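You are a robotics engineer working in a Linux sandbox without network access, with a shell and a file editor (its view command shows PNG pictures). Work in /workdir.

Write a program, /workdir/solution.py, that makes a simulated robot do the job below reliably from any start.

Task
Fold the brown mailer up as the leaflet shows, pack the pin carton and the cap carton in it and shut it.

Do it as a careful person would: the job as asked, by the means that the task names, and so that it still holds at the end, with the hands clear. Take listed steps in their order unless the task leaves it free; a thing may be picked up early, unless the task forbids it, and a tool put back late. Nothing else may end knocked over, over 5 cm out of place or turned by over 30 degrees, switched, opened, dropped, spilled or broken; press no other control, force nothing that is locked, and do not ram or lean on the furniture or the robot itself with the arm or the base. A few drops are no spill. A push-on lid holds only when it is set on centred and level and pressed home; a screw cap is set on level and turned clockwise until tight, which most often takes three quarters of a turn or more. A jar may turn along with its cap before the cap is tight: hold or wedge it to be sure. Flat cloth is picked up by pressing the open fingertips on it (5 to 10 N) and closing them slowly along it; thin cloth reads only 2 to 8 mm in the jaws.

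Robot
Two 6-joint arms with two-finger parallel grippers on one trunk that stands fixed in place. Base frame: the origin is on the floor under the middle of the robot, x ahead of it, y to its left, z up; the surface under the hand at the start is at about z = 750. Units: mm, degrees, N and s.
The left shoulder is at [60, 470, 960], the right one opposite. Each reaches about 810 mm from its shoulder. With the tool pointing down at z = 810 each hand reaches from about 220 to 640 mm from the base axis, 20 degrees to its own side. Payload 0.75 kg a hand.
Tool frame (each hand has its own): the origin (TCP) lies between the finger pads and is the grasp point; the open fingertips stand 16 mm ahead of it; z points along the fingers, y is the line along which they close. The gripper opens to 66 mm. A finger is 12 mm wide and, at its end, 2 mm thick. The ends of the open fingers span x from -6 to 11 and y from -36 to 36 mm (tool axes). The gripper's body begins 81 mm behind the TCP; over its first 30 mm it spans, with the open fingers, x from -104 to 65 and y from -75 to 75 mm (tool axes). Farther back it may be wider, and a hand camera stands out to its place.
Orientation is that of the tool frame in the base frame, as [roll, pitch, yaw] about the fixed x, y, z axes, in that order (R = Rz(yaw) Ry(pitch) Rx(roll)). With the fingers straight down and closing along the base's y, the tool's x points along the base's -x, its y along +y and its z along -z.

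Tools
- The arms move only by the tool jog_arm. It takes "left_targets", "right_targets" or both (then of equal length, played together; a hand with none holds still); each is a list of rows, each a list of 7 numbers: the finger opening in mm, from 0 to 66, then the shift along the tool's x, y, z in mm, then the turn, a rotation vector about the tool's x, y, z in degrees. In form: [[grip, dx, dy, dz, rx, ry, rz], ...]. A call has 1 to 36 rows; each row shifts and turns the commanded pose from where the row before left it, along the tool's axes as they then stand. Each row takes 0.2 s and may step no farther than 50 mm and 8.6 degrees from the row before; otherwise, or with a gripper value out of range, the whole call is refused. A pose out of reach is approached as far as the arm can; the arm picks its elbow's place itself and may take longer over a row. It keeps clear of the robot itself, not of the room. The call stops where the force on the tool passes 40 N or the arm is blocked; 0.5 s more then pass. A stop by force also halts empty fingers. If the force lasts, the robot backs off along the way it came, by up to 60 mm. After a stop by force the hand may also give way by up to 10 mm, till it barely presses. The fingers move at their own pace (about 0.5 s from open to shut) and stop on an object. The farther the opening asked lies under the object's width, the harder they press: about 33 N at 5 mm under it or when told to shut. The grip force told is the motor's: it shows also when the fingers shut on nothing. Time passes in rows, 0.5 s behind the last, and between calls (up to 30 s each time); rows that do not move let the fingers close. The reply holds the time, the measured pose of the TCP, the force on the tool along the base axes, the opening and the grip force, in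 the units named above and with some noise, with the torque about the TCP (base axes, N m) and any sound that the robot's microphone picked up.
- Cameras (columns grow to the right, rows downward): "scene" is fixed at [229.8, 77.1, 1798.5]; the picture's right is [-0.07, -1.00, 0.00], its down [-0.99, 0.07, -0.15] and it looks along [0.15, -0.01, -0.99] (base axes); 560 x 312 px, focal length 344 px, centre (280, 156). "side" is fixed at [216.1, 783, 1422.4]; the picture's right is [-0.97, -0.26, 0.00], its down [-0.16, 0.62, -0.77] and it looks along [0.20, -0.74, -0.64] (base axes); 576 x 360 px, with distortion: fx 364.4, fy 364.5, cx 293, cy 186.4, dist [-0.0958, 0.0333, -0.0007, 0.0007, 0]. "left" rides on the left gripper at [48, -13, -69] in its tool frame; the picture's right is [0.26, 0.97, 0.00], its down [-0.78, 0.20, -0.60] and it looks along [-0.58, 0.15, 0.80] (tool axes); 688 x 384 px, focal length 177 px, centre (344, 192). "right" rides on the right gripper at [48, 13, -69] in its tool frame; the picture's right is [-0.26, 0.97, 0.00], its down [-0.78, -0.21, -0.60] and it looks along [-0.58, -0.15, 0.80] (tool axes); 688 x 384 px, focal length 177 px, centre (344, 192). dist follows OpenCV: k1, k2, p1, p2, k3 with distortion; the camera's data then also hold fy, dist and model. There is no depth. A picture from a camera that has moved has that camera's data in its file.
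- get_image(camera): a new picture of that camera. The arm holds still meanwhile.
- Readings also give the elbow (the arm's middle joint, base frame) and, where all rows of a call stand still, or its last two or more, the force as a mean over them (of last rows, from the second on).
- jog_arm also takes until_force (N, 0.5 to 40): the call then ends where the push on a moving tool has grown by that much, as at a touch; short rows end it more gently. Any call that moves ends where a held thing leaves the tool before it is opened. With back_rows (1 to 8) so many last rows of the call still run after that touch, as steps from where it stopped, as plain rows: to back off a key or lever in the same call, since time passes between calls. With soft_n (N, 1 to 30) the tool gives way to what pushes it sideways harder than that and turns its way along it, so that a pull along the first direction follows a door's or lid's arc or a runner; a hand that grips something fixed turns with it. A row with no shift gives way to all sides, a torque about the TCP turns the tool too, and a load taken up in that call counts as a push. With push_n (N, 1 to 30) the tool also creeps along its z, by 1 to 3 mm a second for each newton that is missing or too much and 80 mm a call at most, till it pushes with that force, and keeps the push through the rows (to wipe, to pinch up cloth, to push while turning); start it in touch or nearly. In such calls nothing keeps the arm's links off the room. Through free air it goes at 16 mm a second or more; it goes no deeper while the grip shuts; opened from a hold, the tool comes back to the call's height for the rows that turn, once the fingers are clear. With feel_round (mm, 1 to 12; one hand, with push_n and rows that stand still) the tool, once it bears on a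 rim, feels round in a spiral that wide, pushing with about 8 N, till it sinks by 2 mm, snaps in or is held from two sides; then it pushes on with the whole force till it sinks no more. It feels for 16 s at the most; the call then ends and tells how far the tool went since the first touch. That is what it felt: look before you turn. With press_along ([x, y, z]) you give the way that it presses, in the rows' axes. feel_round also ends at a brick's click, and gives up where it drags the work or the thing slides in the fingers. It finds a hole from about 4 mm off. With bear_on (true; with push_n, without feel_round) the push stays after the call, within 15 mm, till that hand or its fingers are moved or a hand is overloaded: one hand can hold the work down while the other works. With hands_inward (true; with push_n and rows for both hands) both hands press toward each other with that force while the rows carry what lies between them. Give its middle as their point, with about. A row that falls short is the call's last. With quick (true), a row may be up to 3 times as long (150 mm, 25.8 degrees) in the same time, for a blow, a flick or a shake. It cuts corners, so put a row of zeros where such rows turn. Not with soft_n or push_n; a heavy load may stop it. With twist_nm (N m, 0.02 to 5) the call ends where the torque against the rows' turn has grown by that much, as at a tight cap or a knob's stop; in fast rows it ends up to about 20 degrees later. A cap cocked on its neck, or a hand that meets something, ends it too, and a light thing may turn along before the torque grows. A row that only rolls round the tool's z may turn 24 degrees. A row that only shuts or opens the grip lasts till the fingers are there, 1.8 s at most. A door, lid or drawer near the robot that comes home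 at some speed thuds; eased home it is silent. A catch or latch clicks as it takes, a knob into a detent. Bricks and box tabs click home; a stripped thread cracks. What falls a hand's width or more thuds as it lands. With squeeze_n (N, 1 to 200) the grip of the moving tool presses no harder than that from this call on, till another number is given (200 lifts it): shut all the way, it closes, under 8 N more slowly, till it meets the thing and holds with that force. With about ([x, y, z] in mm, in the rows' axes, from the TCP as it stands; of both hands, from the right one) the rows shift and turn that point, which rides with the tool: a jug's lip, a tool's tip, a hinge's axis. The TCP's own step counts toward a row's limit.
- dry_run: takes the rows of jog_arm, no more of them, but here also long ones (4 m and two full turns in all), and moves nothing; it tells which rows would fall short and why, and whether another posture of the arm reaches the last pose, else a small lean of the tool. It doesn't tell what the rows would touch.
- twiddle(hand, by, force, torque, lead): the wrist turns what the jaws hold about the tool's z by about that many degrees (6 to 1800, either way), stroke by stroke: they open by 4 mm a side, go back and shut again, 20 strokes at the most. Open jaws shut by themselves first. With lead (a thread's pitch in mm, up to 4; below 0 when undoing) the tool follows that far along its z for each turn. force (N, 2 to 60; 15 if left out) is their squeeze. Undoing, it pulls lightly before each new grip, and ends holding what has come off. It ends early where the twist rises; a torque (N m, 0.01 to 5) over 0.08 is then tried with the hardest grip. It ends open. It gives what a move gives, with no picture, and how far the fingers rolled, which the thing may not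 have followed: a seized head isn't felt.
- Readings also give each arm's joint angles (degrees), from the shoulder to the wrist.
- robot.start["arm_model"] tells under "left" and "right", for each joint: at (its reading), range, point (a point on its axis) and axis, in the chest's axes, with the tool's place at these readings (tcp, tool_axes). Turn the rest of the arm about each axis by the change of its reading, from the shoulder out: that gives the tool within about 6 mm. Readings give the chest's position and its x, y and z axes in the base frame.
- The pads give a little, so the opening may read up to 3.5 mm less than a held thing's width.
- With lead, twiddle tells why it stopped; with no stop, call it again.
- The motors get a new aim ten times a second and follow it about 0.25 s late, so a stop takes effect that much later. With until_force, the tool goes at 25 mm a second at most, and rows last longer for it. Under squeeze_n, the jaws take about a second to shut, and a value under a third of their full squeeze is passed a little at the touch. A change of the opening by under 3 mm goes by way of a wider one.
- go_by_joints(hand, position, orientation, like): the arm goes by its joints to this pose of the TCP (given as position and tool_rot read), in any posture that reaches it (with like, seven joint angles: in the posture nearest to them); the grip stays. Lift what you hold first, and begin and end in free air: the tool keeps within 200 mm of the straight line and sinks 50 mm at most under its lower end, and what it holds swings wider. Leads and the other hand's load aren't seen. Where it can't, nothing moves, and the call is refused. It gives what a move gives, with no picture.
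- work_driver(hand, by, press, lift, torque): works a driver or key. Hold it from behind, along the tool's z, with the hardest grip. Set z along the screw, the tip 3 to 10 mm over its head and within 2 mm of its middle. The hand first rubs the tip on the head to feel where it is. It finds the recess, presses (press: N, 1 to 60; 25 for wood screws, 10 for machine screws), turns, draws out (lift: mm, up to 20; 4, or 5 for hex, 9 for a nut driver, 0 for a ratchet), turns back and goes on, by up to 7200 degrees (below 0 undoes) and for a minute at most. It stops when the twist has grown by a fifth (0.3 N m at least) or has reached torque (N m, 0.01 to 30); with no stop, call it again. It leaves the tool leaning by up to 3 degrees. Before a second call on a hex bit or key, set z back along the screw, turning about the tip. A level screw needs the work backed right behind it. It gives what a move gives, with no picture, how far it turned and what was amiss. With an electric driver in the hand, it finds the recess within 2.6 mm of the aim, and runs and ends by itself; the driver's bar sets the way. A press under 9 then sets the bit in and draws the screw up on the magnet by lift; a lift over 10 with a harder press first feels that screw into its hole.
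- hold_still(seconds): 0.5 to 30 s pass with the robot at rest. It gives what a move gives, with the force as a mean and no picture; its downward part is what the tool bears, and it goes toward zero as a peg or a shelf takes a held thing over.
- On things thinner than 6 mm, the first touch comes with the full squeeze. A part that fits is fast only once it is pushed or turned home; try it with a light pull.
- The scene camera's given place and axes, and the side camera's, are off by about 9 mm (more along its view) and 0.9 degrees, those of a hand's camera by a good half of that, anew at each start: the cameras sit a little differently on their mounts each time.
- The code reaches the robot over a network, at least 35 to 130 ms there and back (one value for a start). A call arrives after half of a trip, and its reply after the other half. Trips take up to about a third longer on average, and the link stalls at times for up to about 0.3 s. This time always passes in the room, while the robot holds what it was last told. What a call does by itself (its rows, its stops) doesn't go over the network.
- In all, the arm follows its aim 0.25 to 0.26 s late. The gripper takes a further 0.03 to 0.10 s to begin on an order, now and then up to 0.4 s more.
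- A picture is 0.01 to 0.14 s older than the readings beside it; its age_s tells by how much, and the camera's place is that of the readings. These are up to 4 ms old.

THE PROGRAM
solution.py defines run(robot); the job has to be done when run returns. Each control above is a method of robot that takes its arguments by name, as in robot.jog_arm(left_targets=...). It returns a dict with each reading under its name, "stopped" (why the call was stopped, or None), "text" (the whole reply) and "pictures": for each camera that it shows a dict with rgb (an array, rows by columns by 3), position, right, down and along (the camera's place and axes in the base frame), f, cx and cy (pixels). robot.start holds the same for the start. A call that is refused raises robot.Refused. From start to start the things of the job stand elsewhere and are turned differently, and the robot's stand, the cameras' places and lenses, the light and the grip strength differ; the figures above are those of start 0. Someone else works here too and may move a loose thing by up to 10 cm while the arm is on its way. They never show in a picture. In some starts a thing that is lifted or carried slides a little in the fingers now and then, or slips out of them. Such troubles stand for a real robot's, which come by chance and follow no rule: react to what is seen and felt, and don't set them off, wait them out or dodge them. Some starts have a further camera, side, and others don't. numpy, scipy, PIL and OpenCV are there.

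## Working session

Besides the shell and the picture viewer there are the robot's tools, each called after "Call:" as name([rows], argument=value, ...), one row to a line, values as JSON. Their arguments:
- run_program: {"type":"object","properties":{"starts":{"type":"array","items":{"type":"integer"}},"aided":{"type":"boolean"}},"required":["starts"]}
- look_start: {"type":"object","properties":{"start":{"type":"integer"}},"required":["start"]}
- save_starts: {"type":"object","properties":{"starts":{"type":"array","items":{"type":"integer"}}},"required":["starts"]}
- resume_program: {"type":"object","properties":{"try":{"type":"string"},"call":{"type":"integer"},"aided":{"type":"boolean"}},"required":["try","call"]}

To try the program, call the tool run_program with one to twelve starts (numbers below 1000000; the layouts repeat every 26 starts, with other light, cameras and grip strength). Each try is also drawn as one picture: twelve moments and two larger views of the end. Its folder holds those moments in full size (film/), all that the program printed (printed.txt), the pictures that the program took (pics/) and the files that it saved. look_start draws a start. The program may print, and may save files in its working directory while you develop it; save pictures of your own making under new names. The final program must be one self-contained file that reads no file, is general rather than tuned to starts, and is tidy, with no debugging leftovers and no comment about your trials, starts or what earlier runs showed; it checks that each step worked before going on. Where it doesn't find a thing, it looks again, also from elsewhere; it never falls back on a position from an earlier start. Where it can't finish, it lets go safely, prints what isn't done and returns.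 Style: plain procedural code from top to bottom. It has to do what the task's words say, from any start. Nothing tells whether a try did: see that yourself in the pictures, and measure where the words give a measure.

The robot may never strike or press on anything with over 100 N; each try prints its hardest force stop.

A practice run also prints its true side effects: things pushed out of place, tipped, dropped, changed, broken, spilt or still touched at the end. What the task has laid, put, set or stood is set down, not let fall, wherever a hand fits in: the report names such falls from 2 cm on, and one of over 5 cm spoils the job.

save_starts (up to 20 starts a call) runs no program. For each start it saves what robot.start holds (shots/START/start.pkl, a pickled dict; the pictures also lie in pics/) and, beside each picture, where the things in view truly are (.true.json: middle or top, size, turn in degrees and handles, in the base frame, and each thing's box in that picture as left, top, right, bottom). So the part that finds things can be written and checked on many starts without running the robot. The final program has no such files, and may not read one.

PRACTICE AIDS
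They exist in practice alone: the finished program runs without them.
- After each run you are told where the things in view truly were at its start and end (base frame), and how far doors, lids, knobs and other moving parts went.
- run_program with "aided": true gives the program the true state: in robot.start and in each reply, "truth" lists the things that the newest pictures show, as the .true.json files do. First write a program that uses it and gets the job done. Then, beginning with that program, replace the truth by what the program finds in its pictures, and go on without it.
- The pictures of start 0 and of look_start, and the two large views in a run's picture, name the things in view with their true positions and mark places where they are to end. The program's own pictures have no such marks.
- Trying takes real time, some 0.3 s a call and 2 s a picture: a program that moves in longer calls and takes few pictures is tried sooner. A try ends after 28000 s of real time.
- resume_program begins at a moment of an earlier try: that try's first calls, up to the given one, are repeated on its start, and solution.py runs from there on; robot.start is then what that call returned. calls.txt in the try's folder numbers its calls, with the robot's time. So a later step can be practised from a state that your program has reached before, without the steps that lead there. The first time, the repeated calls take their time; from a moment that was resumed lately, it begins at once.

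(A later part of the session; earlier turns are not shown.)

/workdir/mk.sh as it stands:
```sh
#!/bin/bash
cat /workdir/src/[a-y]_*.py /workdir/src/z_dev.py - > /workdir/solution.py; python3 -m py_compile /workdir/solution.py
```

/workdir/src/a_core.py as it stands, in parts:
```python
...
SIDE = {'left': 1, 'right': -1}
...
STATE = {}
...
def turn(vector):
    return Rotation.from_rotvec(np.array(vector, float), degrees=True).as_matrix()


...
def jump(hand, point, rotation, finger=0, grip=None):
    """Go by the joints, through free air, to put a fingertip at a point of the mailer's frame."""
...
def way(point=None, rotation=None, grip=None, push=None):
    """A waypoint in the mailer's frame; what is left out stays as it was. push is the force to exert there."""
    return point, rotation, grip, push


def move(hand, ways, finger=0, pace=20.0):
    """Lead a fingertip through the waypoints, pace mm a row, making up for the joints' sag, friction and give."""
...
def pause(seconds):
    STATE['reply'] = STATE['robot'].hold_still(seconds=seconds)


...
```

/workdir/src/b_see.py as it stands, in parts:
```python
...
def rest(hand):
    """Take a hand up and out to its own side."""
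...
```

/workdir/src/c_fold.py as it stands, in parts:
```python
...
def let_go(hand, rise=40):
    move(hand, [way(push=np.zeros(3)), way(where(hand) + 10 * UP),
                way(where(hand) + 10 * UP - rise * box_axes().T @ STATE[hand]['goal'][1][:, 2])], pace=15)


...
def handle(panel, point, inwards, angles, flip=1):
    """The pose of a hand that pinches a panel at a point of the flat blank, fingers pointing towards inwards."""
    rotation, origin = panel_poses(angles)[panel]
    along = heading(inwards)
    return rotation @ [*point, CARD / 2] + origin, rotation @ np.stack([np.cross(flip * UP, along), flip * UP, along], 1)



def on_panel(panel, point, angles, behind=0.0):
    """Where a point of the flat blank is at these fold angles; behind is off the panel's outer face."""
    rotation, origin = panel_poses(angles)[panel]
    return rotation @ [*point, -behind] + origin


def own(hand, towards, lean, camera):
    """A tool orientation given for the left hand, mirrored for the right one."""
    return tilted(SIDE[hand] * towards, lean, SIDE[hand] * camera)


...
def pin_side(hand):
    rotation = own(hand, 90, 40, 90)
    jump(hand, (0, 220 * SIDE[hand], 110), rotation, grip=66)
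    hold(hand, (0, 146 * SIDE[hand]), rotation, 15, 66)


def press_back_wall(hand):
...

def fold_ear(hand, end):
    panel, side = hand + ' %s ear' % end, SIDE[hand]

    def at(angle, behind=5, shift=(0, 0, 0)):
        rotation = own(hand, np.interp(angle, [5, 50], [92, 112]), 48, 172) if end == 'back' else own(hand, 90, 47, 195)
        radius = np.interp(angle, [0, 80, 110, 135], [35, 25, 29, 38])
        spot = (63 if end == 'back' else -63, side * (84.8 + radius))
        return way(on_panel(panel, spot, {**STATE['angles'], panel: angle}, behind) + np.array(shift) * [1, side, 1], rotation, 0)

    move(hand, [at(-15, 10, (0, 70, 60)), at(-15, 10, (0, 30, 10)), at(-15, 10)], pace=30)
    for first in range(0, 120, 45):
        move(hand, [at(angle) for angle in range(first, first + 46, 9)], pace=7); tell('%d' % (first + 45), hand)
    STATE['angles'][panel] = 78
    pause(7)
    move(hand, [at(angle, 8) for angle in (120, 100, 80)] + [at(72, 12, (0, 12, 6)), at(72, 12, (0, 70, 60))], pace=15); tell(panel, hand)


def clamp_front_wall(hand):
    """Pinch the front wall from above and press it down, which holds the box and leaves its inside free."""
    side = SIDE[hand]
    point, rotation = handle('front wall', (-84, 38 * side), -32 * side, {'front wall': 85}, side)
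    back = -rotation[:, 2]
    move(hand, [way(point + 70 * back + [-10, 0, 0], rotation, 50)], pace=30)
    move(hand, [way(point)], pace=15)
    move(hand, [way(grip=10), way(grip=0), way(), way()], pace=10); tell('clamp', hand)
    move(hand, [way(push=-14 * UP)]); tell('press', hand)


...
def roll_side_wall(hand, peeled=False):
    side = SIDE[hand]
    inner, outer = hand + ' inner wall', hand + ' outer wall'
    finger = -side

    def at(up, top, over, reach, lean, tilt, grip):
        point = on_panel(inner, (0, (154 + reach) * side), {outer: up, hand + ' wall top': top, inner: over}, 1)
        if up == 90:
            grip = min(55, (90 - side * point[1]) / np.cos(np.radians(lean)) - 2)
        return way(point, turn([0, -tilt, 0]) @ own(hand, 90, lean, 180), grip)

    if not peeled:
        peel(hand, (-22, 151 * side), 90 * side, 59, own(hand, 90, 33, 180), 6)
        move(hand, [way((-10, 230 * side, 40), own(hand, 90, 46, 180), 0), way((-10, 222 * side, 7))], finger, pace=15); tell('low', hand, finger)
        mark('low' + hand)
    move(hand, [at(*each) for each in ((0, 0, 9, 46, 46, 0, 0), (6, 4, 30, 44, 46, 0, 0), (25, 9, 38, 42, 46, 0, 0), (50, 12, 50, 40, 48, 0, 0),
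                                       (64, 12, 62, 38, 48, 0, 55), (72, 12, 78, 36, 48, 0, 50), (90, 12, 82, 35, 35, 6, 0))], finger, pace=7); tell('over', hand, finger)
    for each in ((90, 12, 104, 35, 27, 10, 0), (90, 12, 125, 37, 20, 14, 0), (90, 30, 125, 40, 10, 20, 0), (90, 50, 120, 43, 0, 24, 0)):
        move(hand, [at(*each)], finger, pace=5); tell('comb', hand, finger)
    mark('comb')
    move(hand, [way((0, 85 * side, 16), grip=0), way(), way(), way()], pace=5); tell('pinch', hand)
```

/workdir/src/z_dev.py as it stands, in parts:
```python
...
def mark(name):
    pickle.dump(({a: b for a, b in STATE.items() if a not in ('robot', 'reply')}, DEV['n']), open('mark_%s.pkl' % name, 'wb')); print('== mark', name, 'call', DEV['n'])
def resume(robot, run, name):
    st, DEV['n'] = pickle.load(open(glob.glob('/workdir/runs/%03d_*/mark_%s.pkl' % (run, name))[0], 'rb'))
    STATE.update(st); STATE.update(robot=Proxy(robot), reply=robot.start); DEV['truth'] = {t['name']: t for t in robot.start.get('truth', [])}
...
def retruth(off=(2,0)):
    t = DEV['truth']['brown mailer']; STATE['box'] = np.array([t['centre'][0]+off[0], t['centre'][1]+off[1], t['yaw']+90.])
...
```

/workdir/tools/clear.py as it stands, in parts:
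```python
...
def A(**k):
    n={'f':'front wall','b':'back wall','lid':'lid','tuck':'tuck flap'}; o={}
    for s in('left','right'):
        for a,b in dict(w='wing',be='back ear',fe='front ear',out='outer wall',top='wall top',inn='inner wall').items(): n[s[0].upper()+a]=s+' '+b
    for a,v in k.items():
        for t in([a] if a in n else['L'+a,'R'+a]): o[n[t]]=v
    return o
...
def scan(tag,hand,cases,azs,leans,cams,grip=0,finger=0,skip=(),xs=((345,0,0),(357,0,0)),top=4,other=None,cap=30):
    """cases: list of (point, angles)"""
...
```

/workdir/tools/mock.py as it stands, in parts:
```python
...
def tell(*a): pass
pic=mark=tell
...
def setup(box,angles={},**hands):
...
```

```bash
cd /workdir; cat runs/043_start5/printed.txt; cat solution.py | sed -n '/^def trial/,$p'; ls runs; cat /tmp/s1.py; nproc; free -g
```

```text
== mark pinside call 144
146 behind r(78 -68 45) e(-0.1 -1.7 -0.6) F(-3 -2 -0) [-2 0 2 y0] Lfe=-13 Rlidw=12 b=74
147 140 r(27 -70 37) e(7.2 -4.0 -2.3) F(3 2 2) [-3 0 2 y0] Lfe=-13 Lin=1 Rlidw=8 b=130
148 147 r(21 -70 32) e(9.7 -3.7 1.0) F(4 2 7) [-3 0 2 y0] Lbe=-4 Lfe=-13 Lin=1 Rbe=-4 Rfe=-13 Rlidw=8 b=138
150 back r(79 -201 95) e(1.2 -1.4 -3.0) F(2 1 -1) [-4 0 2 y0] Lbe=-1 Lfe=-13 Lin=1 Rbe=-1 Rlidw=9 f=88
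== mark walls call 157
160 50 r(-35 -110 7) e(-1.6 -2.8 -4.5) F(-2 -2 0) [-2 0 1 y0] Lbe=-1 Lfe=-13 Rbe=-1 Rfe=42 b=81 f=90
161 100 r(-25 -89 8) e(-0.5 -3.4 -4.2) F(-3 -3 0) [-2 0 1 y0] Lbe=-1 Lfe=-13 Rbe=-1 Rfe=89 b=81 f=89
162 150 r(-23 -54 10) e(3.8 -2.4 -2.0) F(1 -1 -0) [-2 0 1 y0] Lbe=-1 Lfe=-13 Rbe=-1 Rfe=148 b=81 f=84
164 right front ear r(-28 -172 68) e(1.7 0.2 -3.6) F(1 1 -1) [-2 0 1 y0] Lbe=-1 Lfe=-13 Rbe=-1 Rfe=88 b=81 f=84
166 50 r(39 -111 8) e(5.7 -3.6 -3.4) F(2 -0 -1) [-2 0 1 y0] Lbe=-1 Lfe=-13 Rbe=44 Rfe=88 Rlidw=9 b=87 f=84
167 100 r(31 -90 9) e(6.4 -5.0 -2.3) F(1 -4 0) [-2 0 1 y0] Lbe=-1 Lfe=-13 Rbe=88 Rfe=88 Rlidw=61 b=82 f=84
168 150 r(27 -56 5) e(-0.2 -4.4 -6.2) F(-1 -1 -1) [-2 0 1 y0] Lbe=-1 Lfe=-13 Rbe=140 Rfe=88 Rlidw=35 b=70 f=84
170 right back ear r(30 -173 67) e(0.1 -1.1 -4.5) F(-1 -1 -1) [-2 0 1 y0] Lbe=-1 Lfe=-13 Rbe=83 Rlidw=35 b=67 f=83
== mark ears call 170
174 down r(-22 -220 -1) e(0.4 -1.8 -1.6) F(-2 -2 5) [-2 0 1 y0] Lbe=-1 Lfe=-13 Rbe=83 Rfe=82 b=67 f=83
175 edge r(-22 -211 -1) e(0.4 -0.2 0.1) F(-2 -12 4) [-2 0 1 y0] Lbe=-1 Lfe=-13 Rbe=83 Rfe=82 b=67 f=83
177 peel r(-24 -193 42) e(-1.7 -1.5 -2.1) F(-2 -9 6) [-2 1 1 y-1] Lbe=-1 Lfe=-13 Rbe=83 Rfe=82 Rin=39 Rtop=8 b=67 f=83
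179 set r(-21 -214 43) e(0.6 -0.8 -3.4) F(0 -1 -1) [-2 1 1 y-1] Lbe=-1 Lfe=-13 Rbe=83 Rfe=82 Rin=18 b=67 f=83
180 low r(-12 -223 4) e(-2.1 -0.9 -3.0) F(-2 -1 -0) [-1 1 1 y-1] Lbe=-1 Lfe=-13 Rin=18 b=67 f=83
== mark lowright call 180
182 over r(4 -52 69) e(3.7 -0.2 2.3) F(-0 -2 3) [-1 1 1 y0] Lfe=-13 Rbe=96 Rfe=102 Rin=39 Rlidw=35 Rout=92 Rtop=45 b=67 f=82
183 comb r(4 -54 56) e(3.5 0.4 2.5) F(0 -1 2) [-1 1 1 y0] Lfe=-13 Rbe=96 Rfe=90 Rin=46 Rlidw=35 Rout=90 Rtop=63 b=67 f=82
184 lost r(6 -75 40) e(4.4 -0.5 4.2) F(-0 0 1) g33.5 [-1 1 1 y0] Lfe=-13 Rbe=88 Rfe=89 Rin=70 Rlidw=35 Rout=88 Rtop=63 b=67 f=82
186 comb r(6 -62 45) e(5.8 -1.9 4.0) F(3 -0 1) [0 1 1 y0] Lfe=-13 Rbe=89 Rfe=89 Rin=74 Rlidw=35 Rout=88 Rtop=63 b=67 f=82
187 lost r(8 -77 36) e(7.2 0.6 7.3) F(1 1 2) g25.8 [0 1 1 y0] Lfe=-13 Rbe=89 Rfe=89 Rin=91 Rlidw=35 Rout=88 Rtop=58 b=67 f=82
190 comb r(7 -67 36) e(6.9 -1.3 5.5) F(1 -1 2) [0 0 1 y-1] Lfe=-13 Rbe=89 Rfe=89 Rin=100 Rlidw=35 Rout=89 Rtop=55 b=67 f=82
191 comb r(7 -71 33) e(7.0 2.0 9.8) F(-1 -3 7) g17.3 [-1 0 1 y-1] Lfe=-13 Rbe=89 Rfe=89 Rin=111 Rlidw=35 Rout=89 Rtop=53 b=67 f=82
== mark comb call 191
192 pinch r(7 -84 31) e(7.4 1.2 15.2) F(-2 -5 15) g8.3 [0 1 1 y-1] Lfe=-13 Rbe=90 Rfe=90 Rin=123 Rlidw=35 Rout=90 Rtop=55 b=67 f=82
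193 pic right  [0 1 1 y-1] Lfe=-13 Rbe=90 Rfe=90 Rin=123 Rlidw=35 Rout=90 Rtop=55 b=67 f=82
194 held r(8 -84 31) e(7.5 1.5 15.1) F(-1 -4 14) g8.2 [0 1 1 y-1] Lfe=-13 Rbe=90 Rfe=90 Rin=123 Rlidw=35 Rout=90 Rtop=56 b=66 f=82
195 open14 r(5 -83 25) e(5.0 2.3 9.2) F(-1 -1 9) g16.1 [-1 -1 1 y-1] Lfe=-13 Rbe=90 Rfe=90 Rin=122 Rlidw=35 Rout=90 Rtop=46 b=66 f=82
196 open50 r(0 -84 17) e(0.2 0.8 1.1) F(0 -1 -0) [-1 -2 1 y-1] Lfe=-13 Rbe=89 Rfe=89 Rin=107 Rlidw=35 Rout=89 Rtop=47 b=66 f=82
def trial(robot):
    resume_pic(robot,42,136); retruth(); STATE['angles'].update({'back wall':76,'front wall':88})
    move('right',[way((-100,0,110)),way((-60,-200,130))],pace=40); rest('right')
    let_go('left',70); rest('left'); pin_side('left'); retruth(); mark('pinside')
    press_back_wall('right')
    let_go('left',70); rest('left'); pin_floor('left'); retruth(); mark('walls')
    jump('right',(-60,-240,130),own('right',90,47,195))
    fold_ear('right','front')
    fold_ear('right','back'); mark('ears')
    jump('right',(-22,-260,110),own('right',90,33,180))
    roll_side_wall('right'); pic('right')
    pause(3); tell('held','right');
    move('right',[way(grip=14),way(),way()]); tell('open14','right')
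    move('right',[way(grip=50),way(),way()]); tell('open50','right')
003_start0
004_start0
005_start0
006_start15
007_start15
008_start15
009_start15
010_start15
011_start15
012_start15
013_start15
014_start15
015_start5
016_start23
016_start5
017_start5
018_start5
019_start5
020_start5
021_start5
022_start5
023_start5
024_start5
025_start5
026_start5
027_start5
028_start5
029_start5
030_start5
031_start5
032_start5
033_start5
034_start5
035_start5
036_start5
037_start5
038_start5
039_start5
040_start5
041_start5
042_start5
043_start5
exec(open('/workdir/tools/clear.py').read())
exec(open('/workdir/src/c_fold.py').read())
xs=((370,0,0),(390,0,0))
for end,sg in (('back',1),):
  for phis in ((-15,20),(50,80),(100,115),(125,135)):
    cs=[]
    for phi in phis:
      an=A(f=88,b=89,w=12); an['left %s ear'%end]=phi
      r=np.interp(phi, [0, 80, 110, 135], [35, 25, 29, 38])
      cs.append((on_panel('left %s ear'%end,(sg*63,84.8+r),an,5 if phi>0 else 10),an))
    scan('%s %s'%(end,phis),'left',cs,range(80,180,10),(30,36,42,48,54),(-15,0,15,30,45,60,90,120),xs=xs,top=18,skip=('left %s ear'%end,),cap=22)
2
               total        used        free      shared  buff/cache   available
Mem:               3           0           3           0           0           3
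Swap:              0           0           0
```

View /workdir/start0/pics/000_scene.png

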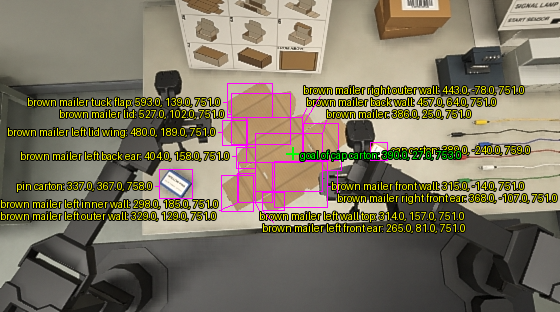

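```bash
cd /workdir; for r in 034 035 036 038 039 041; do echo "--- $r"; cut -c1-150 runs/${r}_start5/printed.txt | head -24; done; ls -la --time-style=full-iso runs/043_start5 | head; tail -3 runs/043_start5/calls.txt | cut -c1-200
```

```text
--- 034
63 true [-2 0 1 y0] Lfe=1 b=76
69 down r(-119 27 0) e(-0.9 -1.2 -1.0) F(0 1 3) [-3 1 1 y1] Lfe=1 b=76
70 edge r(-111 27 -0) e(0.7 -1.4 -0.1) F(-9 -1 2) [-2 1 1 y1] Lfe=1 b=76
72 peel r(-56 18 45) e(36.0 -10.1 0.3) F(-0 -1 0) [1 0 1 y3] b=76 f=6
74 set r(-116 29 45) e(-1.8 1.3 -1.1) F(2 3 -1) [1 0 1 y3] b=76 f=6
76 low r(-121 30 5) e(-0.8 1.5 -0.1) F(1 2 0) [1 0 1 y3] b=76 f=6
77 44 r(-101 28 26) e(-16.1 0.4 -8.0) F(-4 4 -2) g66.1 [2 0 2 y4] b=76 f=28
78 140 r(-18 32 33) e(-4.6 3.7 5.1) F(-3 -3 4) [3 -1 1 y4] Lfe=-3 Rfe=-3 b=76 f=136
80 front r(-91 12 108) e(-1.4 1.6 -2.4) F(-0 5 -1) [3 -1 1 y4] Lfe=-1 Rfe=-1 b=76 f=80
81 pic scene  [3 -1 1 y4] Lfe=-1 Rfe=-1 b=76 f=80
== mark front call 81
84 140 r(-26 -79 30) e(4.7 -15.1 -4.1) F(-3 -10 1) [13 7 5 y7 t2] Lfe=-2 Lout=3 Rfe=28 Rout=-7 Rtop=3 b=76 f=107
86 right front ear r(-33 -180 103) e(-2.2 0.2 -1.3) F(0 0 -0) [14 6 1 y7] Lfe=-1 Rfe=16 Rin=1 Rtop=1 b=76 f=80
88 140 r(29 -65 34) e(-1.2 -1.5 -0.9) F(-0 0 -0) [14 6 1 y7] Lfe=-1 Rfe=16 Rlidw=9 Rtop=1 b=76 f=80
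90 right back ear r(29 -180 104) e(-2.0 0.2 -0.3) F(0 -0 0) [14 6 1 y7] Lfe=-1 Rfe=16 Rin=1 Rlidw=9 Rtop=1 b=76 f=80
91 pic scene  [14 6 1 y7] Lfe=-1 Rfe=16 Rin=1 Rlidw=9 Rtop=1 b=76 f=80
== mark rears call 91
TROUBLE the right hand was stopped: stopped in row 2 (right hand): the held thing left the tool; the commanded pose is now the measured one
95  [13 5 1 y7] Lfe=-1 Rfe=16 Rtop=1 b=76 f=67
--- 035
83 free [-2 0 1 y0] Rlidw=9 b=76 f=81
Traceback (most recent call last):
  File "solution.py", line 736, in run
    try: trial(robot)
         ~~~~~^^^^^^^
  File "solution.py", line 753, in trial
    pin_floor('left'); tell('pin','left'); retruth()
    ~~~~~~~~~^^^^^^^^
  File "solution.py", line 634, in pin_floor
    jump(hand, (-30, 110 * SIDE[hand], 130), rotation)
    ~~~~^^^^^^^^^^^^^^^^^^^^^^^^^^^^^^^^^^^^^^^^^^^^^^
  File "solution.py", line 133, in jump
    STATE['reply'] = STATE['robot'].go_by_joints(
                     ~~~~~~~~~~~~~~~~~~~~~~~~~~~^
  File "solution.py", line 699, in call
    r = getattr(s.r, k)(**kw); DEV['n'] += 1
--- 036
83 free [-2 0 1 y0] Rlidw=9 b=76 f=81
88 pin l(-0 32 5) e(-0.2 2.1 2.5) F(-1 1 16) [-2 0 1 y0] b=76 f=81
[52.0, 40.2, 0.0, 91.1, 8.7, 28.5, -139.8]
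   # 89 right hand out of reach, approached as far as the arm can: row 1 (row 1: the arm would meet the other arm; short by 17.0 mm and 7.0 degrees)
   # 90 right hand out of reach, approached as far as the arm can: row 1 (row 1: the arm would meet the other arm; short by 3.0 mm and 5.0 degrees)
[79.4, 43.1, 0.0, 68.8, -47.8, 76.3, 13.5]
   # 91 right hand out of reach, approached as far as the arm can: row 1 (row 1: the arm would meet the other arm; short by 23.0 mm and 1.0 degrees)
92 36 r(-73 -22 134) e(-33.3 94.4 115.8) F(-0 2 -1) [-2 0 1 y0] b=76 f=81
93 72 r(-57 -37 136) e(-32.9 63.9 115.5) F(0 0 -1) [-2 0 1 y0] b=76 f=81
94 108 r(-35 -39 140) e(-14.8 40.9 118.3) F(2 4 -1) [-2 0 1 y0] Rlidw=9 b=76 f=81
95 144 r(-15 -34 144) e(14.2 26.7 123.8) F(0 -3 1) [-2 0 1 y0] Rlidw=9 b=76 f=81
97 right front ear r(-131 -36 199) e(-104.6 142.9 118.6) F(-0 0 -2) [-2 0 1 y0] b=76 f=81
99 36 r(-72 -101 143) e(-112.1 15.1 124.2) F(-1 -3 1) [-2 0 1 y0] b=76 f=81
100 72 r(-59 -85 147) e(-84.7 16.3 124.4) F(0 0 1) [-2 0 1 y0] Rlidw=9 b=76 f=81
101 108 r(-38 -85 141) e(-59.9 -4.6 117.3) F(-0 -5 0) [-2 0 1 y0] Rlidw=9 b=76 f=81
102 144 r(-18 -92 134) e(-48.1 -31.2 112.2) F(2 5 -2) [-2 0 1 y0] Rlidw=9 b=76 f=81
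104 right back ear r(-133 -91 198) e(-161.5 88.3 115.8) F(-0 2 -1) [-2 0 1 y0] b=76 f=81
   # 105 right hand out of reach, approached as far as the arm can: row 36 (row 36: joint 6 at its end (1 is at the shoulder); short by 5.0 mm and 3.0
   # 106 right hand out of reach, approached as far as the arm can: row 1 (row 1: joint 6 at its end (1 is at the shoulder); short by 16.0 mm and 7.0 
107 pic scene  [-2 0 1 y0] b=76 f=81
== mark rears call 107
--- 038
right hand would fall short: row 8 (row 8: the arm would meet the robot's body; short by 47.0 mm and 0.0 degrees; no clear posture reaches the last po
right hand would fall short: row 8 (row 8: the arm would meet the robot's body; short by 72.0 mm and 0.0 degrees; no clear posture reaches the last po
--- 039
90 pin l(-2 32 5) e(-1.7 1.6 2.4) F(-3 3 17) [-2 0 1 y0] b=76 f=81
93 36 r(-44 -118 16) e(-4.5 -2.3 -2.3) F(-2 -2 0) [-2 0 1 y0] Rfe=29 b=76 f=85
94 72 r(-27 -104 19) e(-2.9 -2.2 -2.3) F(-1 -2 1) [-2 -1 1 y0] Rfe=62 Rlidw=9 b=76 f=84
95 108 r(-20 -83 20) e(-0.0 -2.6 -1.7) F(-1 -2 -1) [-2 -1 1 y0] Rfe=103 Rlidw=9 b=76 f=83
96 144 r(-27 -63 19) e(1.7 -2.5 -0.8) F(0 -1 -1) [-2 -1 1 y0] Rfe=140 Rlidw=9 b=76 f=75
98 right front ear r(-27 -179 79) e(0.1 -0.0 -1.3) F(1 1 -0) [-2 -1 1 y0] Rfe=83 b=76 f=75
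100 36 r(46 -119 19) e(5.5 -2.9 -0.1) F(3 1 -1) [-2 -1 1 y0] Rbe=27 Rfe=83 Rlidw=9 b=86 f=75
101 72 r(29 -103 21) e(3.5 -2.1 -1.3) F(3 1 -2) [-2 -1 1 y0] Rbe=67 Rfe=83 Rlidw=9 b=86 f=75
102 108 r(22 -83 24) e(0.7 -2.4 0.1) F(-1 -1 0) [-2 -1 1 y0] Rbe=100 Rfe=83 Rlidw=9 b=78 f=75
103 144 r(30 -63 20) e(-0.4 -2.4 -1.4) F(-1 -0 1) [-2 -1 1 y0] Rbe=138 Rfe=83 Rlidw=9 b=76 f=75
105 right back ear r(29 -179 81) e(1.0 0.2 -0.7) F(2 1 -1) [-2 -1 1 y0] Rbe=82 Rlidw=9 b=74 f=75
106 pic right  [-2 -1 1 y0] Rbe=82 Rlidw=9 b=74 f=75
108 pic scene  [-2 -1 1 y0] Rbe=82 Rfe=83 b=74 f=75
== mark rears call 108
--- 041
125 over r(-0 -52 69) e(-0.1 0.2 1.8) F(-2 -2 2) [-1 0 1 y0] Rbe=96 Rfe=95 Rin=77 Rlidw=9 Rout=92 Rtop=12 b=76 f=74
126 comb r(1 -55 56) e(1.0 -0.3 2.3) F(-1 -2 1) [-1 0 1 y0] Rbe=90 Rfe=90 Rin=104 Rlidw=9 Rout=90 Rtop=9 b=76 f=74
127 comb r(2 -59 47) e(2.2 0.9 6.0) F(-0 -1 1) g32.8 [-1 0 1 y0] Rbe=90 Rfe=90 Rin=122 Rlidw=9 Rout=89 Rtop=8 b=75 f=74
128 comb r(4 -66 39) e(3.8 0.3 8.4) F(-3 -5 7) [-1 0 1 y0] Rbe=90 Rfe=90 Rin=127 Rlidw=9 Rout=90 Rtop=22 b=75 f=74
129 comb r(5 -70 36) e(4.8 3.1 12.8) F(-3 -7 12) g17.7 [-1 0 1 y0] Rbe=90 Rfe=90 Rin=124 Rlidw=9 Rout=90 Rtop=36 b=75 f=74
== mark comb call 129
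130 pinch r(5 -81 35) e(5.1 3.9 18.8) F(-3 -7 18) g15.3 [-1 0 1 y0] Rbe=90 Rfe=90 Rin=124 Rlidw=9 Rout=90 Rtop=40 b=76 f=75
== mark pinch call 130
131 pic right  [-1 0 1 y0] Rbe=90 Rfe=90 Rin=124 Rlidw=9 Rout=90 Rtop=40 b=76 f=75
132 pic left  [-1 0 1 y0] Rbe=90 Rfe=90 Rin=124 Rlidw=9 Rout=90 Rtop=41 b=76 f=75
133 held r(5 -82 34) e(5.1 3.3 17.7) F(-4 -5 15) g14.0 [-1 0 1 y0] Rbe=90 Rfe=90 Rin=123 Rlidw=9 Rout=90 Rtop=44 b=76 f=76
23]
right_torque: [-0.26, 0.07, 0.01]
right_grip_width: 14.0
right_gripper_force: 24.1
right_joint angles: [58.7, 35.1, 0.0, 93.6, -29.4, 45.0, 85.3]
right_elbow: [174.4, -277.9, 1168.1]
chest position: [-0.6, -0.1, 960.2]
chest axes: [[1.0, 0.0, 0.0005], [0.0, 1.0, 0.0001], [-0.0005, -0.0001, 1.0]]
134 down r(5 -82 33) e(5.2 2.7 17.1) F(-3 -9 27) g12.8 [-1 0 1 y0] Rbe=90 Rfe=90 Rin=123 Rlidw=9 Rout=90 Rtop=47 b=77 f=76
136 open14 r(1 -82 21) e(1.3 3.2 5.1) F(1 0 1) g15.2 [-1 0 1 y0] Rbe=90 Rfe=90 Rin=123 Rlidw=9 Rout=90 Rtop=47 b=77 f=77
137 open24 r(-0 -81 19) e(-0.3 3.6 3.0) F(0 2 0) [-1 0 1 y0] Rbe=90 Rfe=90 Rin=122 Rlidw=9 Rout=90 Rtop=42 b=77 f=77
138 open50 r(0 -83 17) e(0.2 1.8 1.2) F(0 0 -0) [-1 0 1 y0] Rbe=89 Rfe=89 Rin=116 Rlidw=9 Rout=90 Rtop=38 b=77 f=77
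total 2436
drwxr-xr-x  4 agent agent    4096 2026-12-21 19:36:30.323623016 +0000 .
drwxr-xr-x 44 agent agent    4096 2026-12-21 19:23:26.083658235 +0000 ..
-rw-r--r--  1 agent agent    4029 1970-01-01 00:00:00.000000000 +0000 calls.txt
drwxr-xr-x  2 agent agent    4096 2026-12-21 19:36:30.315623016 +0000 film
-rw-r--r--  1 agent agent 1331088 1970-01-01 00:00:00.000000000 +0000 film.png
-rw-r--r--  1 agent agent  276442 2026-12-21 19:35:50.765545834 +0000 log.pkl
-rw-r--r--  1 agent agent    2034 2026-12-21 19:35:32.213372631 +0000 mark_comb.pkl
-rw-r--r--  1 agent agent    2034 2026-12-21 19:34:09.315496045 +0000 mark_ears.pkl
-rw-r--r--  1 agent agent    2034 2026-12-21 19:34:49.431853139 +0000 mark_lowright.pkl
194 670.1 s hold_still
195 671.8 s jog_arm
196 673.6 s jog_arm
```

```bash
cd /workdir; python3 - <<'E'
import re
s=open('src/c_fold.py').read()
a=s.index('def fold_ear('); b=s.index('def clamp_front_wall')
s=s[:a]+'''def fold_ear(hand, end):
    panel, side = hand + ' %s ear' % end, SIDE[hand]
    rotation = own(hand, 100, 54, 90) if end == 'back' else own(hand, 90, 47, 195)

    def at(angle, height, behind=4, shift=(0, 0, 0)):
        radius = np.interp(angle, [0, 80, 110, 145], [35, 27, 30, 38])
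        spot = ((51.5 + height) * (1 if end == 'back' else -1), side * (84.8 + radius))
        return way(on_panel(panel, spot, {**STATE['angles'], panel: angle}, behind) + np.array(shift) * [1, side, 1], rotation, 0)

    jump(hand, at(-15, 22, 10, (0, 110, 80))[0], rotation, grip=0)
    move(hand, [at(-15, 22, 10, (0, 70, 45)), at(-15, 22, 10, (0, 30, 8)), at(-15, 22, 10)], pace=30)
    for first in range(0, 120, 48):
        move(hand, [at(angle, np.interp(angle, [0, 90, 144], [22, 19, 12])) for angle in range(first, first + 49, 8)], pace=7); tell('%d' % (first + 48), hand)
    STATE['angles'][panel] = 84
    pause(7)
    move(hand, [at(125, 11, 6), at(105, 10, 7), at(85, 9, 8), at(76, 9, 12, (0, 12, 2)), at(76, 9, 12, (0, 80, 55))], pace=12); tell(panel, hand)


'''+s[b:]
open('src/c_fold.py','w').write(s)
E
python3 tools/mock.py <<'E'
setup((380,0,0),A(f=88,b=88,Rw=10))
pin_side('left')
SKIP={'right back ear'}; fold_ear('right','back')
SKIP={'right front ear'}; fold_ear('right','front')
SKIP=set(); rest('right'); let_go('left',70); rest('left'); pin_side('right')
SKIP={'left back ear'}; fold_ear('left','back')
SKIP={'left front ear'}; fold_ear('left','front')
print('clamp'); SKIP={'front wall'}
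let_go('right',70); rest('right')
point, rotation = handle('front wall', (-84, 38), -32, {'front wall': 85}, 1); print(point,rotation)
jump('left',point-100*rotation[:,2]+[-10,0,0],rotation,grip=50)
clamp_front_wall('left')
jump('right',(-22,-260,110),own('right',90,33,180))
roll_side_wall('right')
E
```

```text
fold_ear:179 r move rail/Rwing 3@6; f/Rwing 7@6
fold_ear:179 l move rail/Lwing 3@6
clamp
[-54.  38.  34.] [[ 0.  1.  0.]
 [ 1.  0. -1.]
 [-1.  0. -1.]]
roll_side_wall:216 r move t/Rback ear 1@19; t/Rfront ear 3@19
roll_side_wall:219 r move t/Rback ear 0@1; t/Rfront ear 3@1
roll_side_wall:219 r move t/Rback ear 0@0; t/Rfront ear 1@1
roll_side_wall:219 r move t/Rback ear 1@0; t/Rfront ear 0@2; f/Rfront ear 5@3; dummy/tuck flap 3@3
roll_side_wall:219 r move f/Rfront ear 1@3; t/Rback ear 2@0; t/Rfront ear 0@0; dummy/tuck flap 0@0
roll_side_wall:221 r move f/Rback ear 6@1; f/Rfront ear 0@0; t/Rback ear 3@0; t/Rfront ear 0@0; dummy/tuck flap 0@0; dummy/lid 7@1
```

```bash
cd /workdir; cat > /tmp/s2.py <<'E'
exec(open('/workdir/tools/clear.py').read())
exec(open('/workdir/src/c_fold.py').read())
xs=((370,0,0),(390,0,0))
for phis in ((128,132),(140,144),(56,90,144)):
    cs=[]
    for phi in phis:
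      an=A(f=88,b=89,w=8); an['left back ear']=phi
      r=np.interp(phi, [0, 80, 110, 145], [35, 30, 33, 40])
      cs.append((on_panel('left back ear',(51.5+np.interp(phi,[0,90,144],[22,19,12]),84.8+r),an,4),an))
    scan('%s'%(phis,),'left',cs,range(90,200,10),(18,24,30,36,42,48,54,58),(-30,-15,0,15,30,45,60,75,90,105,120,135),xs=xs,top=24,skip=('left back ear',),cap=25)
E
time python3 /tmp/s2.py
```

```text
(128, 132) 14:160,30,0 13:180,30,90 13:190,30,90 13:110,54,105 12:170,30,0 12:170,30,90 12:180,30,0 12:190,30,0 11:170,24,-30 11:180,24,0 11:150,30,-15 11:100,54,90 10:180,24,-30 10:190,24,-30 10:190,24,0 10:150,30,15 10:190,30,105 10:110,48,105 9:160,24,-30 9:170,24,-15 9:170,24,0 9:170,24,45 9:180,24,-15 9:180,24,30
(140, 144) 14:170,30,0 14:180,30,0 14:190,30,0 13:180,30,90 12:160,30,0 11:160,30,-15 11:190,30,90 10:150,30,-30 10:160,30,15 10:170,30,75 10:170,30,90 10:180,30,105 9:170,30,-15 9:170,30,105 9:180,30,75 9:190,30,15 9:190,30,75 9:190,30,105 9:190,30,120 9:110,54,105 8:180,24,-30 8:180,24,45 8:150,30,-15 8:150,30,15
(56, 90, 144) 9:180,30,120 9:160,36,90 9:110,54,105 8:170,30,0 8:170,30,120 8:180,30,-15 8:180,30,0 8:190,30,-15 8:190,30,0 8:190,30,15 8:160,36,0 8:180,36,90 7:160,30,-30 7:160,30,30 7:180,30,15 7:190,30,120 7:170,36,90 7:180,36,0 7:190,36,90 7:120,48,30 7:100,54,15 7:110,54,15 7:120,54,0 6:160,30,45
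real	1m8.051s
user	1m0.411s
sys	0m7.823s
```

```bash
cd /workdir; python3 - <<'E'
s=open('src/c_fold.py').read()
s=s.replace("own(hand, 100, 54, 90) if end","own(hand, 108, 54, 103) if end")
s=s.replace("""    finger = -side

    def at(up""","""    finger = side

    def at(up""")
s=s.replace("point = on_panel(inner, (0, (154","point = on_panel(inner, (-4, (154")
s=s.replace("turn([0, -tilt, 0]) @ own(hand, 90, lean, 180), grip)","turn([0, -tilt, 0]) @ own(hand, 90, lean, 0), grip)")
s=s.replace("59, own(hand, 90, 33, 180), 6)","59, own(hand, 90, 33, 0), 6)").replace("own(hand, 90, 46, 180), 0), way((-10, 222","own(hand, 90, 46, 0), 0), way((-10, 222")
s=s.replace("((90, 12, 104, 35, 27, 10, 0), (90, 12, 125, 37, 20, 14, 0), (90, 30, 125, 40, 10, 20, 0), (90, 50, 120, 43, 0, 24, 0))","((90, 12, 104, 35, 27, 9, 0), (90, 12, 125, 37, 20, 12, 0), (90, 30, 125, 40, 10, 15, 0), (90, 50, 120, 43, 0, 17, 0))")
s=s.replace("way((0, 85 * side, 16), grip=0)","way((-4, 85 * side, 16), grip=0)")
s=s.replace("""    back = -rotation[:, 2]
    move(hand, [way(point + 70 * back + [-10, 0, 0], rotation, 50)], pace=30)
""","""    back = -rotation[:, 2]
    jump(hand, point + 130 * back + [-10, 0, 0], rotation, grip=50)
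    move(hand, [way(point + 70 * back + [-10, 0, 0], rotation, 50)], pace=30)
""")
s=s.replace("{'front wall': 85}, side)","{'front wall': 90}, side)")
open('src/c_fold.py','w').write(s)
E
python3 tools/mock.py <<'E'
setup((380,0,0),A(f=88,b=88,Rw=10))
pin_side('left')
SKIP={'right back ear'}; fold_ear('right','back')
SKIP={'right front ear'}; fold_ear('right','front')
SKIP=set(); rest('right'); let_go('left',70); rest('left'); pin_side('right')
SKIP={'left back ear'}; fold_ear('left','back')
SKIP={'left front ear'}; fold_ear('left','front')
print('clamp'); SKIP={'front wall','right back ear','right front ear'}
let_go('right',70); rest('right')
clamp_front_wall('left')
jump('right',(-22,-260,110),own('right',90,33,0))
roll_side_wall('right')
E
./mk.sh <<'E'
def trial(robot):
    resume(robot,43,'pinside'); retruth()
    press_back_wall('right'); mark('walls')
    fold_ear('right','back'); fold_ear('right','front'); mark('rears')
    rest('right'); let_go('left',70); rest('left'); retruth(); pin_side('right')
    fold_ear('left','back'); fold_ear('left','front'); 
    rest('left'); let_go('right',70); rest('right'); retruth(); mark('ears'); pic('scene')
E
```

```text
fold_ear:179 r move rail/Rfront ear 5@6
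fold_ear:182 r move q7=159 
fold_ear:179 l move rail/Lfront ear 5@6
fold_ear:182 l move q7=159 
clamp
 r JUMP q7=163 
roll_side_wall:214>peel:35 r move q7=162 
roll_side_wall:214>peel:43 r move q7=167 
roll_side_wall:214>peel:47 r move q7=167 
roll_side_wall:217 r move q7=172 cam/Rwing 2@19Traceback (most recent call last):
  File "/workdir/tools/mock.py", line 56, in <module>
    exec(sys.stdin.read())
    ~~~~^^^^^^^^^^^^^^^^^^
  File "<string>", line 12, in <module>
  File "/workdir/src/c_fold.py", line 217, in roll_side_wall
    move(hand, [at(*each) for each in ((0, 0, 9, 46, 46, 0, 0), (6, 4, 30, 44, 46, 0, 0), (25, 9, 38, 42, 46, 0, 0), (50, 12, 50, 40, 48, 0, 0),
    ~~~~^^^^^^^^^^^^^^^^^^^^^^^^^^^^^^^^^^^^^^^^^^^^^^^^^^^^^^^^^^^^^^^^^^^^^^^^^^^^^^^^^^^^^^^^^^^^^^^^^^^^^^^^^^^^^^^^^^^^^^^^^^^^^^^^^^^^^^^^
                                       (64, 12, 62, 38, 48, 0, 55), (72, 12, 78, 36, 48, 0, 50), (90, 12, 82, 35, 35, 6, 0))], finger, pace=7); tell('over', hand, finger)
                                       ^^^^^^^^^^^^^^^^^^^^^^^^^^^^^^^^^^^^^^^^^^^^^^^^^^^^^^^^^^^^^^^^^^^^^^^^^^^^^^^^^^^^^^^^^^^^^^^^^^^^^^^
  File "<string>", line 217, in move
Trouble: the right hand cannot reach there
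```

Call:
resume_program(try="043_start5", call=144, aided=true)

```text
start 5: the program ran to its end; ended at 638 s after 32 calls; force stops 0; side effects: sample mailer right roll is still touched; picture: runs/044_start5/film.png
truly, at the start (base frame, mm): brown mailer middle [347.0, 13.0, 751.0], turned -97.0 degrees; pin carton middle [307.0, 330.0, 758.0], turned -135.0 degrees; brown mailer inside top [351.0, 13.0, 753.0], turned -97.0 degrees; cap carton middle [402.0, -326.0, 759.0], turned 80.0 degrees; brown mailer right inner wall middle [324.0, -168.0, 751.0], turned to -0.0 degrees (shut 90.0, open 0.0); brown mailer right wall top middle [328.0, -136.0, 751.0], turned to -0.0 degrees (shut 90.0, open 0.0); brown mailer left outer wall middle [363.0, 130.0, 751.0], turned to -0.0 degrees (shut 90.0, open 0.0); brown mailer right back ear middle [412.0, -103.0, 751.0], turned to 0.0 degrees (shut 90.0, open 0.0); brown mailer left front ear middle [282.0, 130.0, 751.0], turned to -0.0 degrees (shut 90.0, open 0.0); brown mailer right outer wall middle [332.0, -104.0, 751.0], turned to -0.0 degrees (shut 90.0, open 0.0); brown mailer left wall top middle [367.0, 163.0, 751.0], turned to -0.0 degrees (shut 90.0, open 0.0); brown mailer left inner wall middle [371.0, 195.0, 751.0], turned to -0.0 degrees (shut 90.0, open 0.0); brown mailer left back ear middle [440.0, 110.0, 751.0], turned to 0.0 degrees (shut 90.0, open 0.0); brown mailer right lid wing middle [494.0, -105.0, 751.0], turned to 0.0 degrees (shut 90.0, open 0.0); brown mailer front wall middle [267.0, 24.0, 751.0], turned to 0.0 degrees (shut 90.0, open 0.0); brown mailer right front ear middle [255.0, -83.0, 751.0], turned to -0.0 degrees (shut 90.0, open 0.0)
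truly, at the end (base frame, mm): brown mailer middle [423.0, 9.0, 752.0], turned -80.0 degrees; pin carton middle [307.0, 330.0, 758.0], turned -135.0 degrees; brown mailer inside top [427.0, 10.0, 753.0], turned -80.0 degrees; cap carton middle [402.0, -326.0, 759.0], turned 80.0 degrees; brown mailer right wall top middle [448.0, -140.0, 751.0], turned to -0.3 degrees (shut 90.0, open 0.0); brown mailer left back ear middle [465.0, 125.0, 778.0], turned to -8.9 degrees (shut 90.0, open 0.0); brown mailer right inner wall middle [454.0, -171.0, 752.0], turned to 0.9 degrees (shut 90.0, open 0.0); brown mailer right outer wall middle [443.0, -107.0, 752.0], turned to -0.0 degrees (shut 90.0, open 0.0); brown mailer right front ear middle [391.0, -106.0, 780.0], turned to 3.5 degrees (shut 90.0, open 0.0); brown mailer right back ear middle [474.0, -71.0, 784.0], turned to 84.2 degrees (shut 90.0, open 0.0); brown mailer left wall top middle [397.0, 158.0, 752.0], turned to -0.3 degrees (shut 90.0, open 0.0); brown mailer left outer wall middle [403.0, 125.0, 752.0], turned to 0.1 degrees (shut 90.0, open 0.0); brown mailer left lid wing middle [482.0, 119.0, 858.0], turned to 0.2 degrees (shut 90.0, open 0.0); brown mailer left inner wall middle [392.0, 189.0, 752.0], turned to 1.0 degrees (shut 90.0, open 0.0); brown mailer right lid wing middle [510.0, -75.0, 859.0], turned to 14.1 degrees (shut 90.0, open 0.0); brown mailer left front ear middle [348.0, 104.0, 779.0], turned to -13.0 degrees (shut 90.0, open 0.0)
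truly, parts that move: brown mailer right inner wall turns from 90 (shut) to 0 (open) degrees: -0 at the start, -0.1 to 0.9 on the way, 0.9 at the end; brown mailer right wall top turns from 90 (shut) to 0 (open) degrees: -0 at the start, -0.6 to 1.5 on the way, -0.3 at the end; brown mailer left outer wall turns from 90 (shut) to 0 (open) degrees: -0 at the start, -13 to 0.5 on the way, 0.1 at the end; brown mailer right back ear turns from 90 (shut) to 0 (open) degrees: 0 at the start, -24.5 to 142.7 on the way, 84.2 at the end; brown mailer left front ear turns from 90 (shut) to 0 (open) degrees: -0 at the start, -13.1 to -0 on the way, -13 at the end; brown mailer right outer wall turns from 90 (shut) to 0 (open) degrees: -0 at the start, -2.1 to 3.4 on the way, -0 at the end; brown mailer left wall top turns from 90 (shut) to 0 (open) degrees: -0 at the start, -2 to 3.9 on the way, -0.3 at the end; brown mailer left inner wall turns from 90 (shut) to 0 (open) degrees: -0 at the start, -0 to 6 on the way, 1 at the end
146 behind r(77 -66 46) e(-1.8 -0.0 -1.4) F(-4 -3 1) [-2 0 2 y0] Lfe=-13 Lin=2 Ltop=-1 Rlidw=13 b=76
147 140 r(18 -66 40) e(0.2 -0.2 -0.8) F(-1 -1 0) [-4 -1 2 y-1] Lfe=-13 Lin=2 Ltop=-2 Rfe=-13 Rlidw=14 b=133
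148 147 r(12 -66 34) e(-0.1 -0.0 1.4) F(3 -0 12) [-5 -1 2 y-1] Lbe=-8 Lfe=-13 Lin=2 Ltop=-1 Rbe=-8 Rfe=-13 Rlidw=14 b=142
150 back r(80 -201 97) e(1.6 -0.8 -2.9) F(2 1 -0) [-5 -1 2 y-1] Lbe=-10 Lfe=-13 Lin=2 Ltop=-1 Rbe=-10 Rlidw=14 f=88
== mark walls call 150
153 48 r(42 -114 22) e(8.3 -5.4 -0.1) F(2 -1 1) [-4 -1 2 y-1] Lbe=-10 Lfe=-13 Lin=2 Ltop=-1 Rbe=29 Rfe=-13 Rlidw=14
154 96 r(37 -101 19) e(14.0 -13.7 -1.7) F(2 -7 3) [-4 -1 2 y-1] Lbe=-10 Lfe=-13 Lin=2 Ltop=-2 Rbe=51 Rfe=-13 Rlidw=14 Rout=-2 Rtop=2 b=94
155 144 r(23 -60 11) e(-2.4 -2.8 -3.6) F(-1 -2 -0) [-5 -1 2 y-1] Lbe=-10 Lfe=-13 Lin=2 Ltop=-2 Rbe=142 Rfe=-13 Rlidw=14 Rtop=1 b=84 f=88
157 right back ear r(29 -185 64) e(0.3 -0.3 -2.3) F(1 2 -0) [-5 -1 2 y-1] Lbe=-10 Lfe=-13 Lin=2 Ltop=-2 Rbe=84 Rfe=-13 Rlidw=14 Rtop=1
160 48 r(-33 -113 19) e(-0.1 -3.9 -3.7) F(-2 -3 1) [10 4 2 y4] Lbe=-10 Lfe=-13 Lin=2 Ltop=-2 Rbe=84 Rfe=18 Rtop=1 f=91
161 96 r(-28 -89 17) e(-4.7 -1.8 -3.9) F(-2 -2 0) [14 6 2 y6] Lbe=-10 Lfe=-13 Lin=2 Ltop=-2 Rbe=84 Rfe=17 Rout=-2 Rtop=1 f=103
162 144 r(-4 -79 13) e(21.4 -21.4 -1.5) F(-3 -20 12) [30 14 2 y12] Lbe=-10 Lfe=-13 Lin=2 Ltop=-2 Rbe=84 Rfe=10 Rtop=1 f=103
164 right front ear r(-27 -184 64) e(1.6 0.2 -2.1) F(2 1 -1) [31 14 2 y12] Lbe=-10 Lfe=-13 Lin=2 Ltop=-2 Rfe=4 Rtop=1 b=80 f=88
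== mark rears call 164
174 48 l(61 130 26) e(27.6 20.9 3.7) F(3 11 6) [-2 0 2 y0] Lbe=3 Lfe=-13 Rbe=84 Rfe=4 Rlidw=14
175 96 l(74 128 24) e(51.2 40.5 3.1) F(5 18 7) [-2 -1 2 y0] Lbe=-14 Lfe=-13 Rbe=84 Rfe=4 Rlidw=14
TROUBLE the left hand was stopped: stopped in row 5 (left hand): the arm was blocked (hand on something outside); the commanded pose is now the measured one
176  [-2 -2 2 y0] Lbe=-11 Lfe=-13 Rbe=84 Rfe=4 Rlidw=14
```

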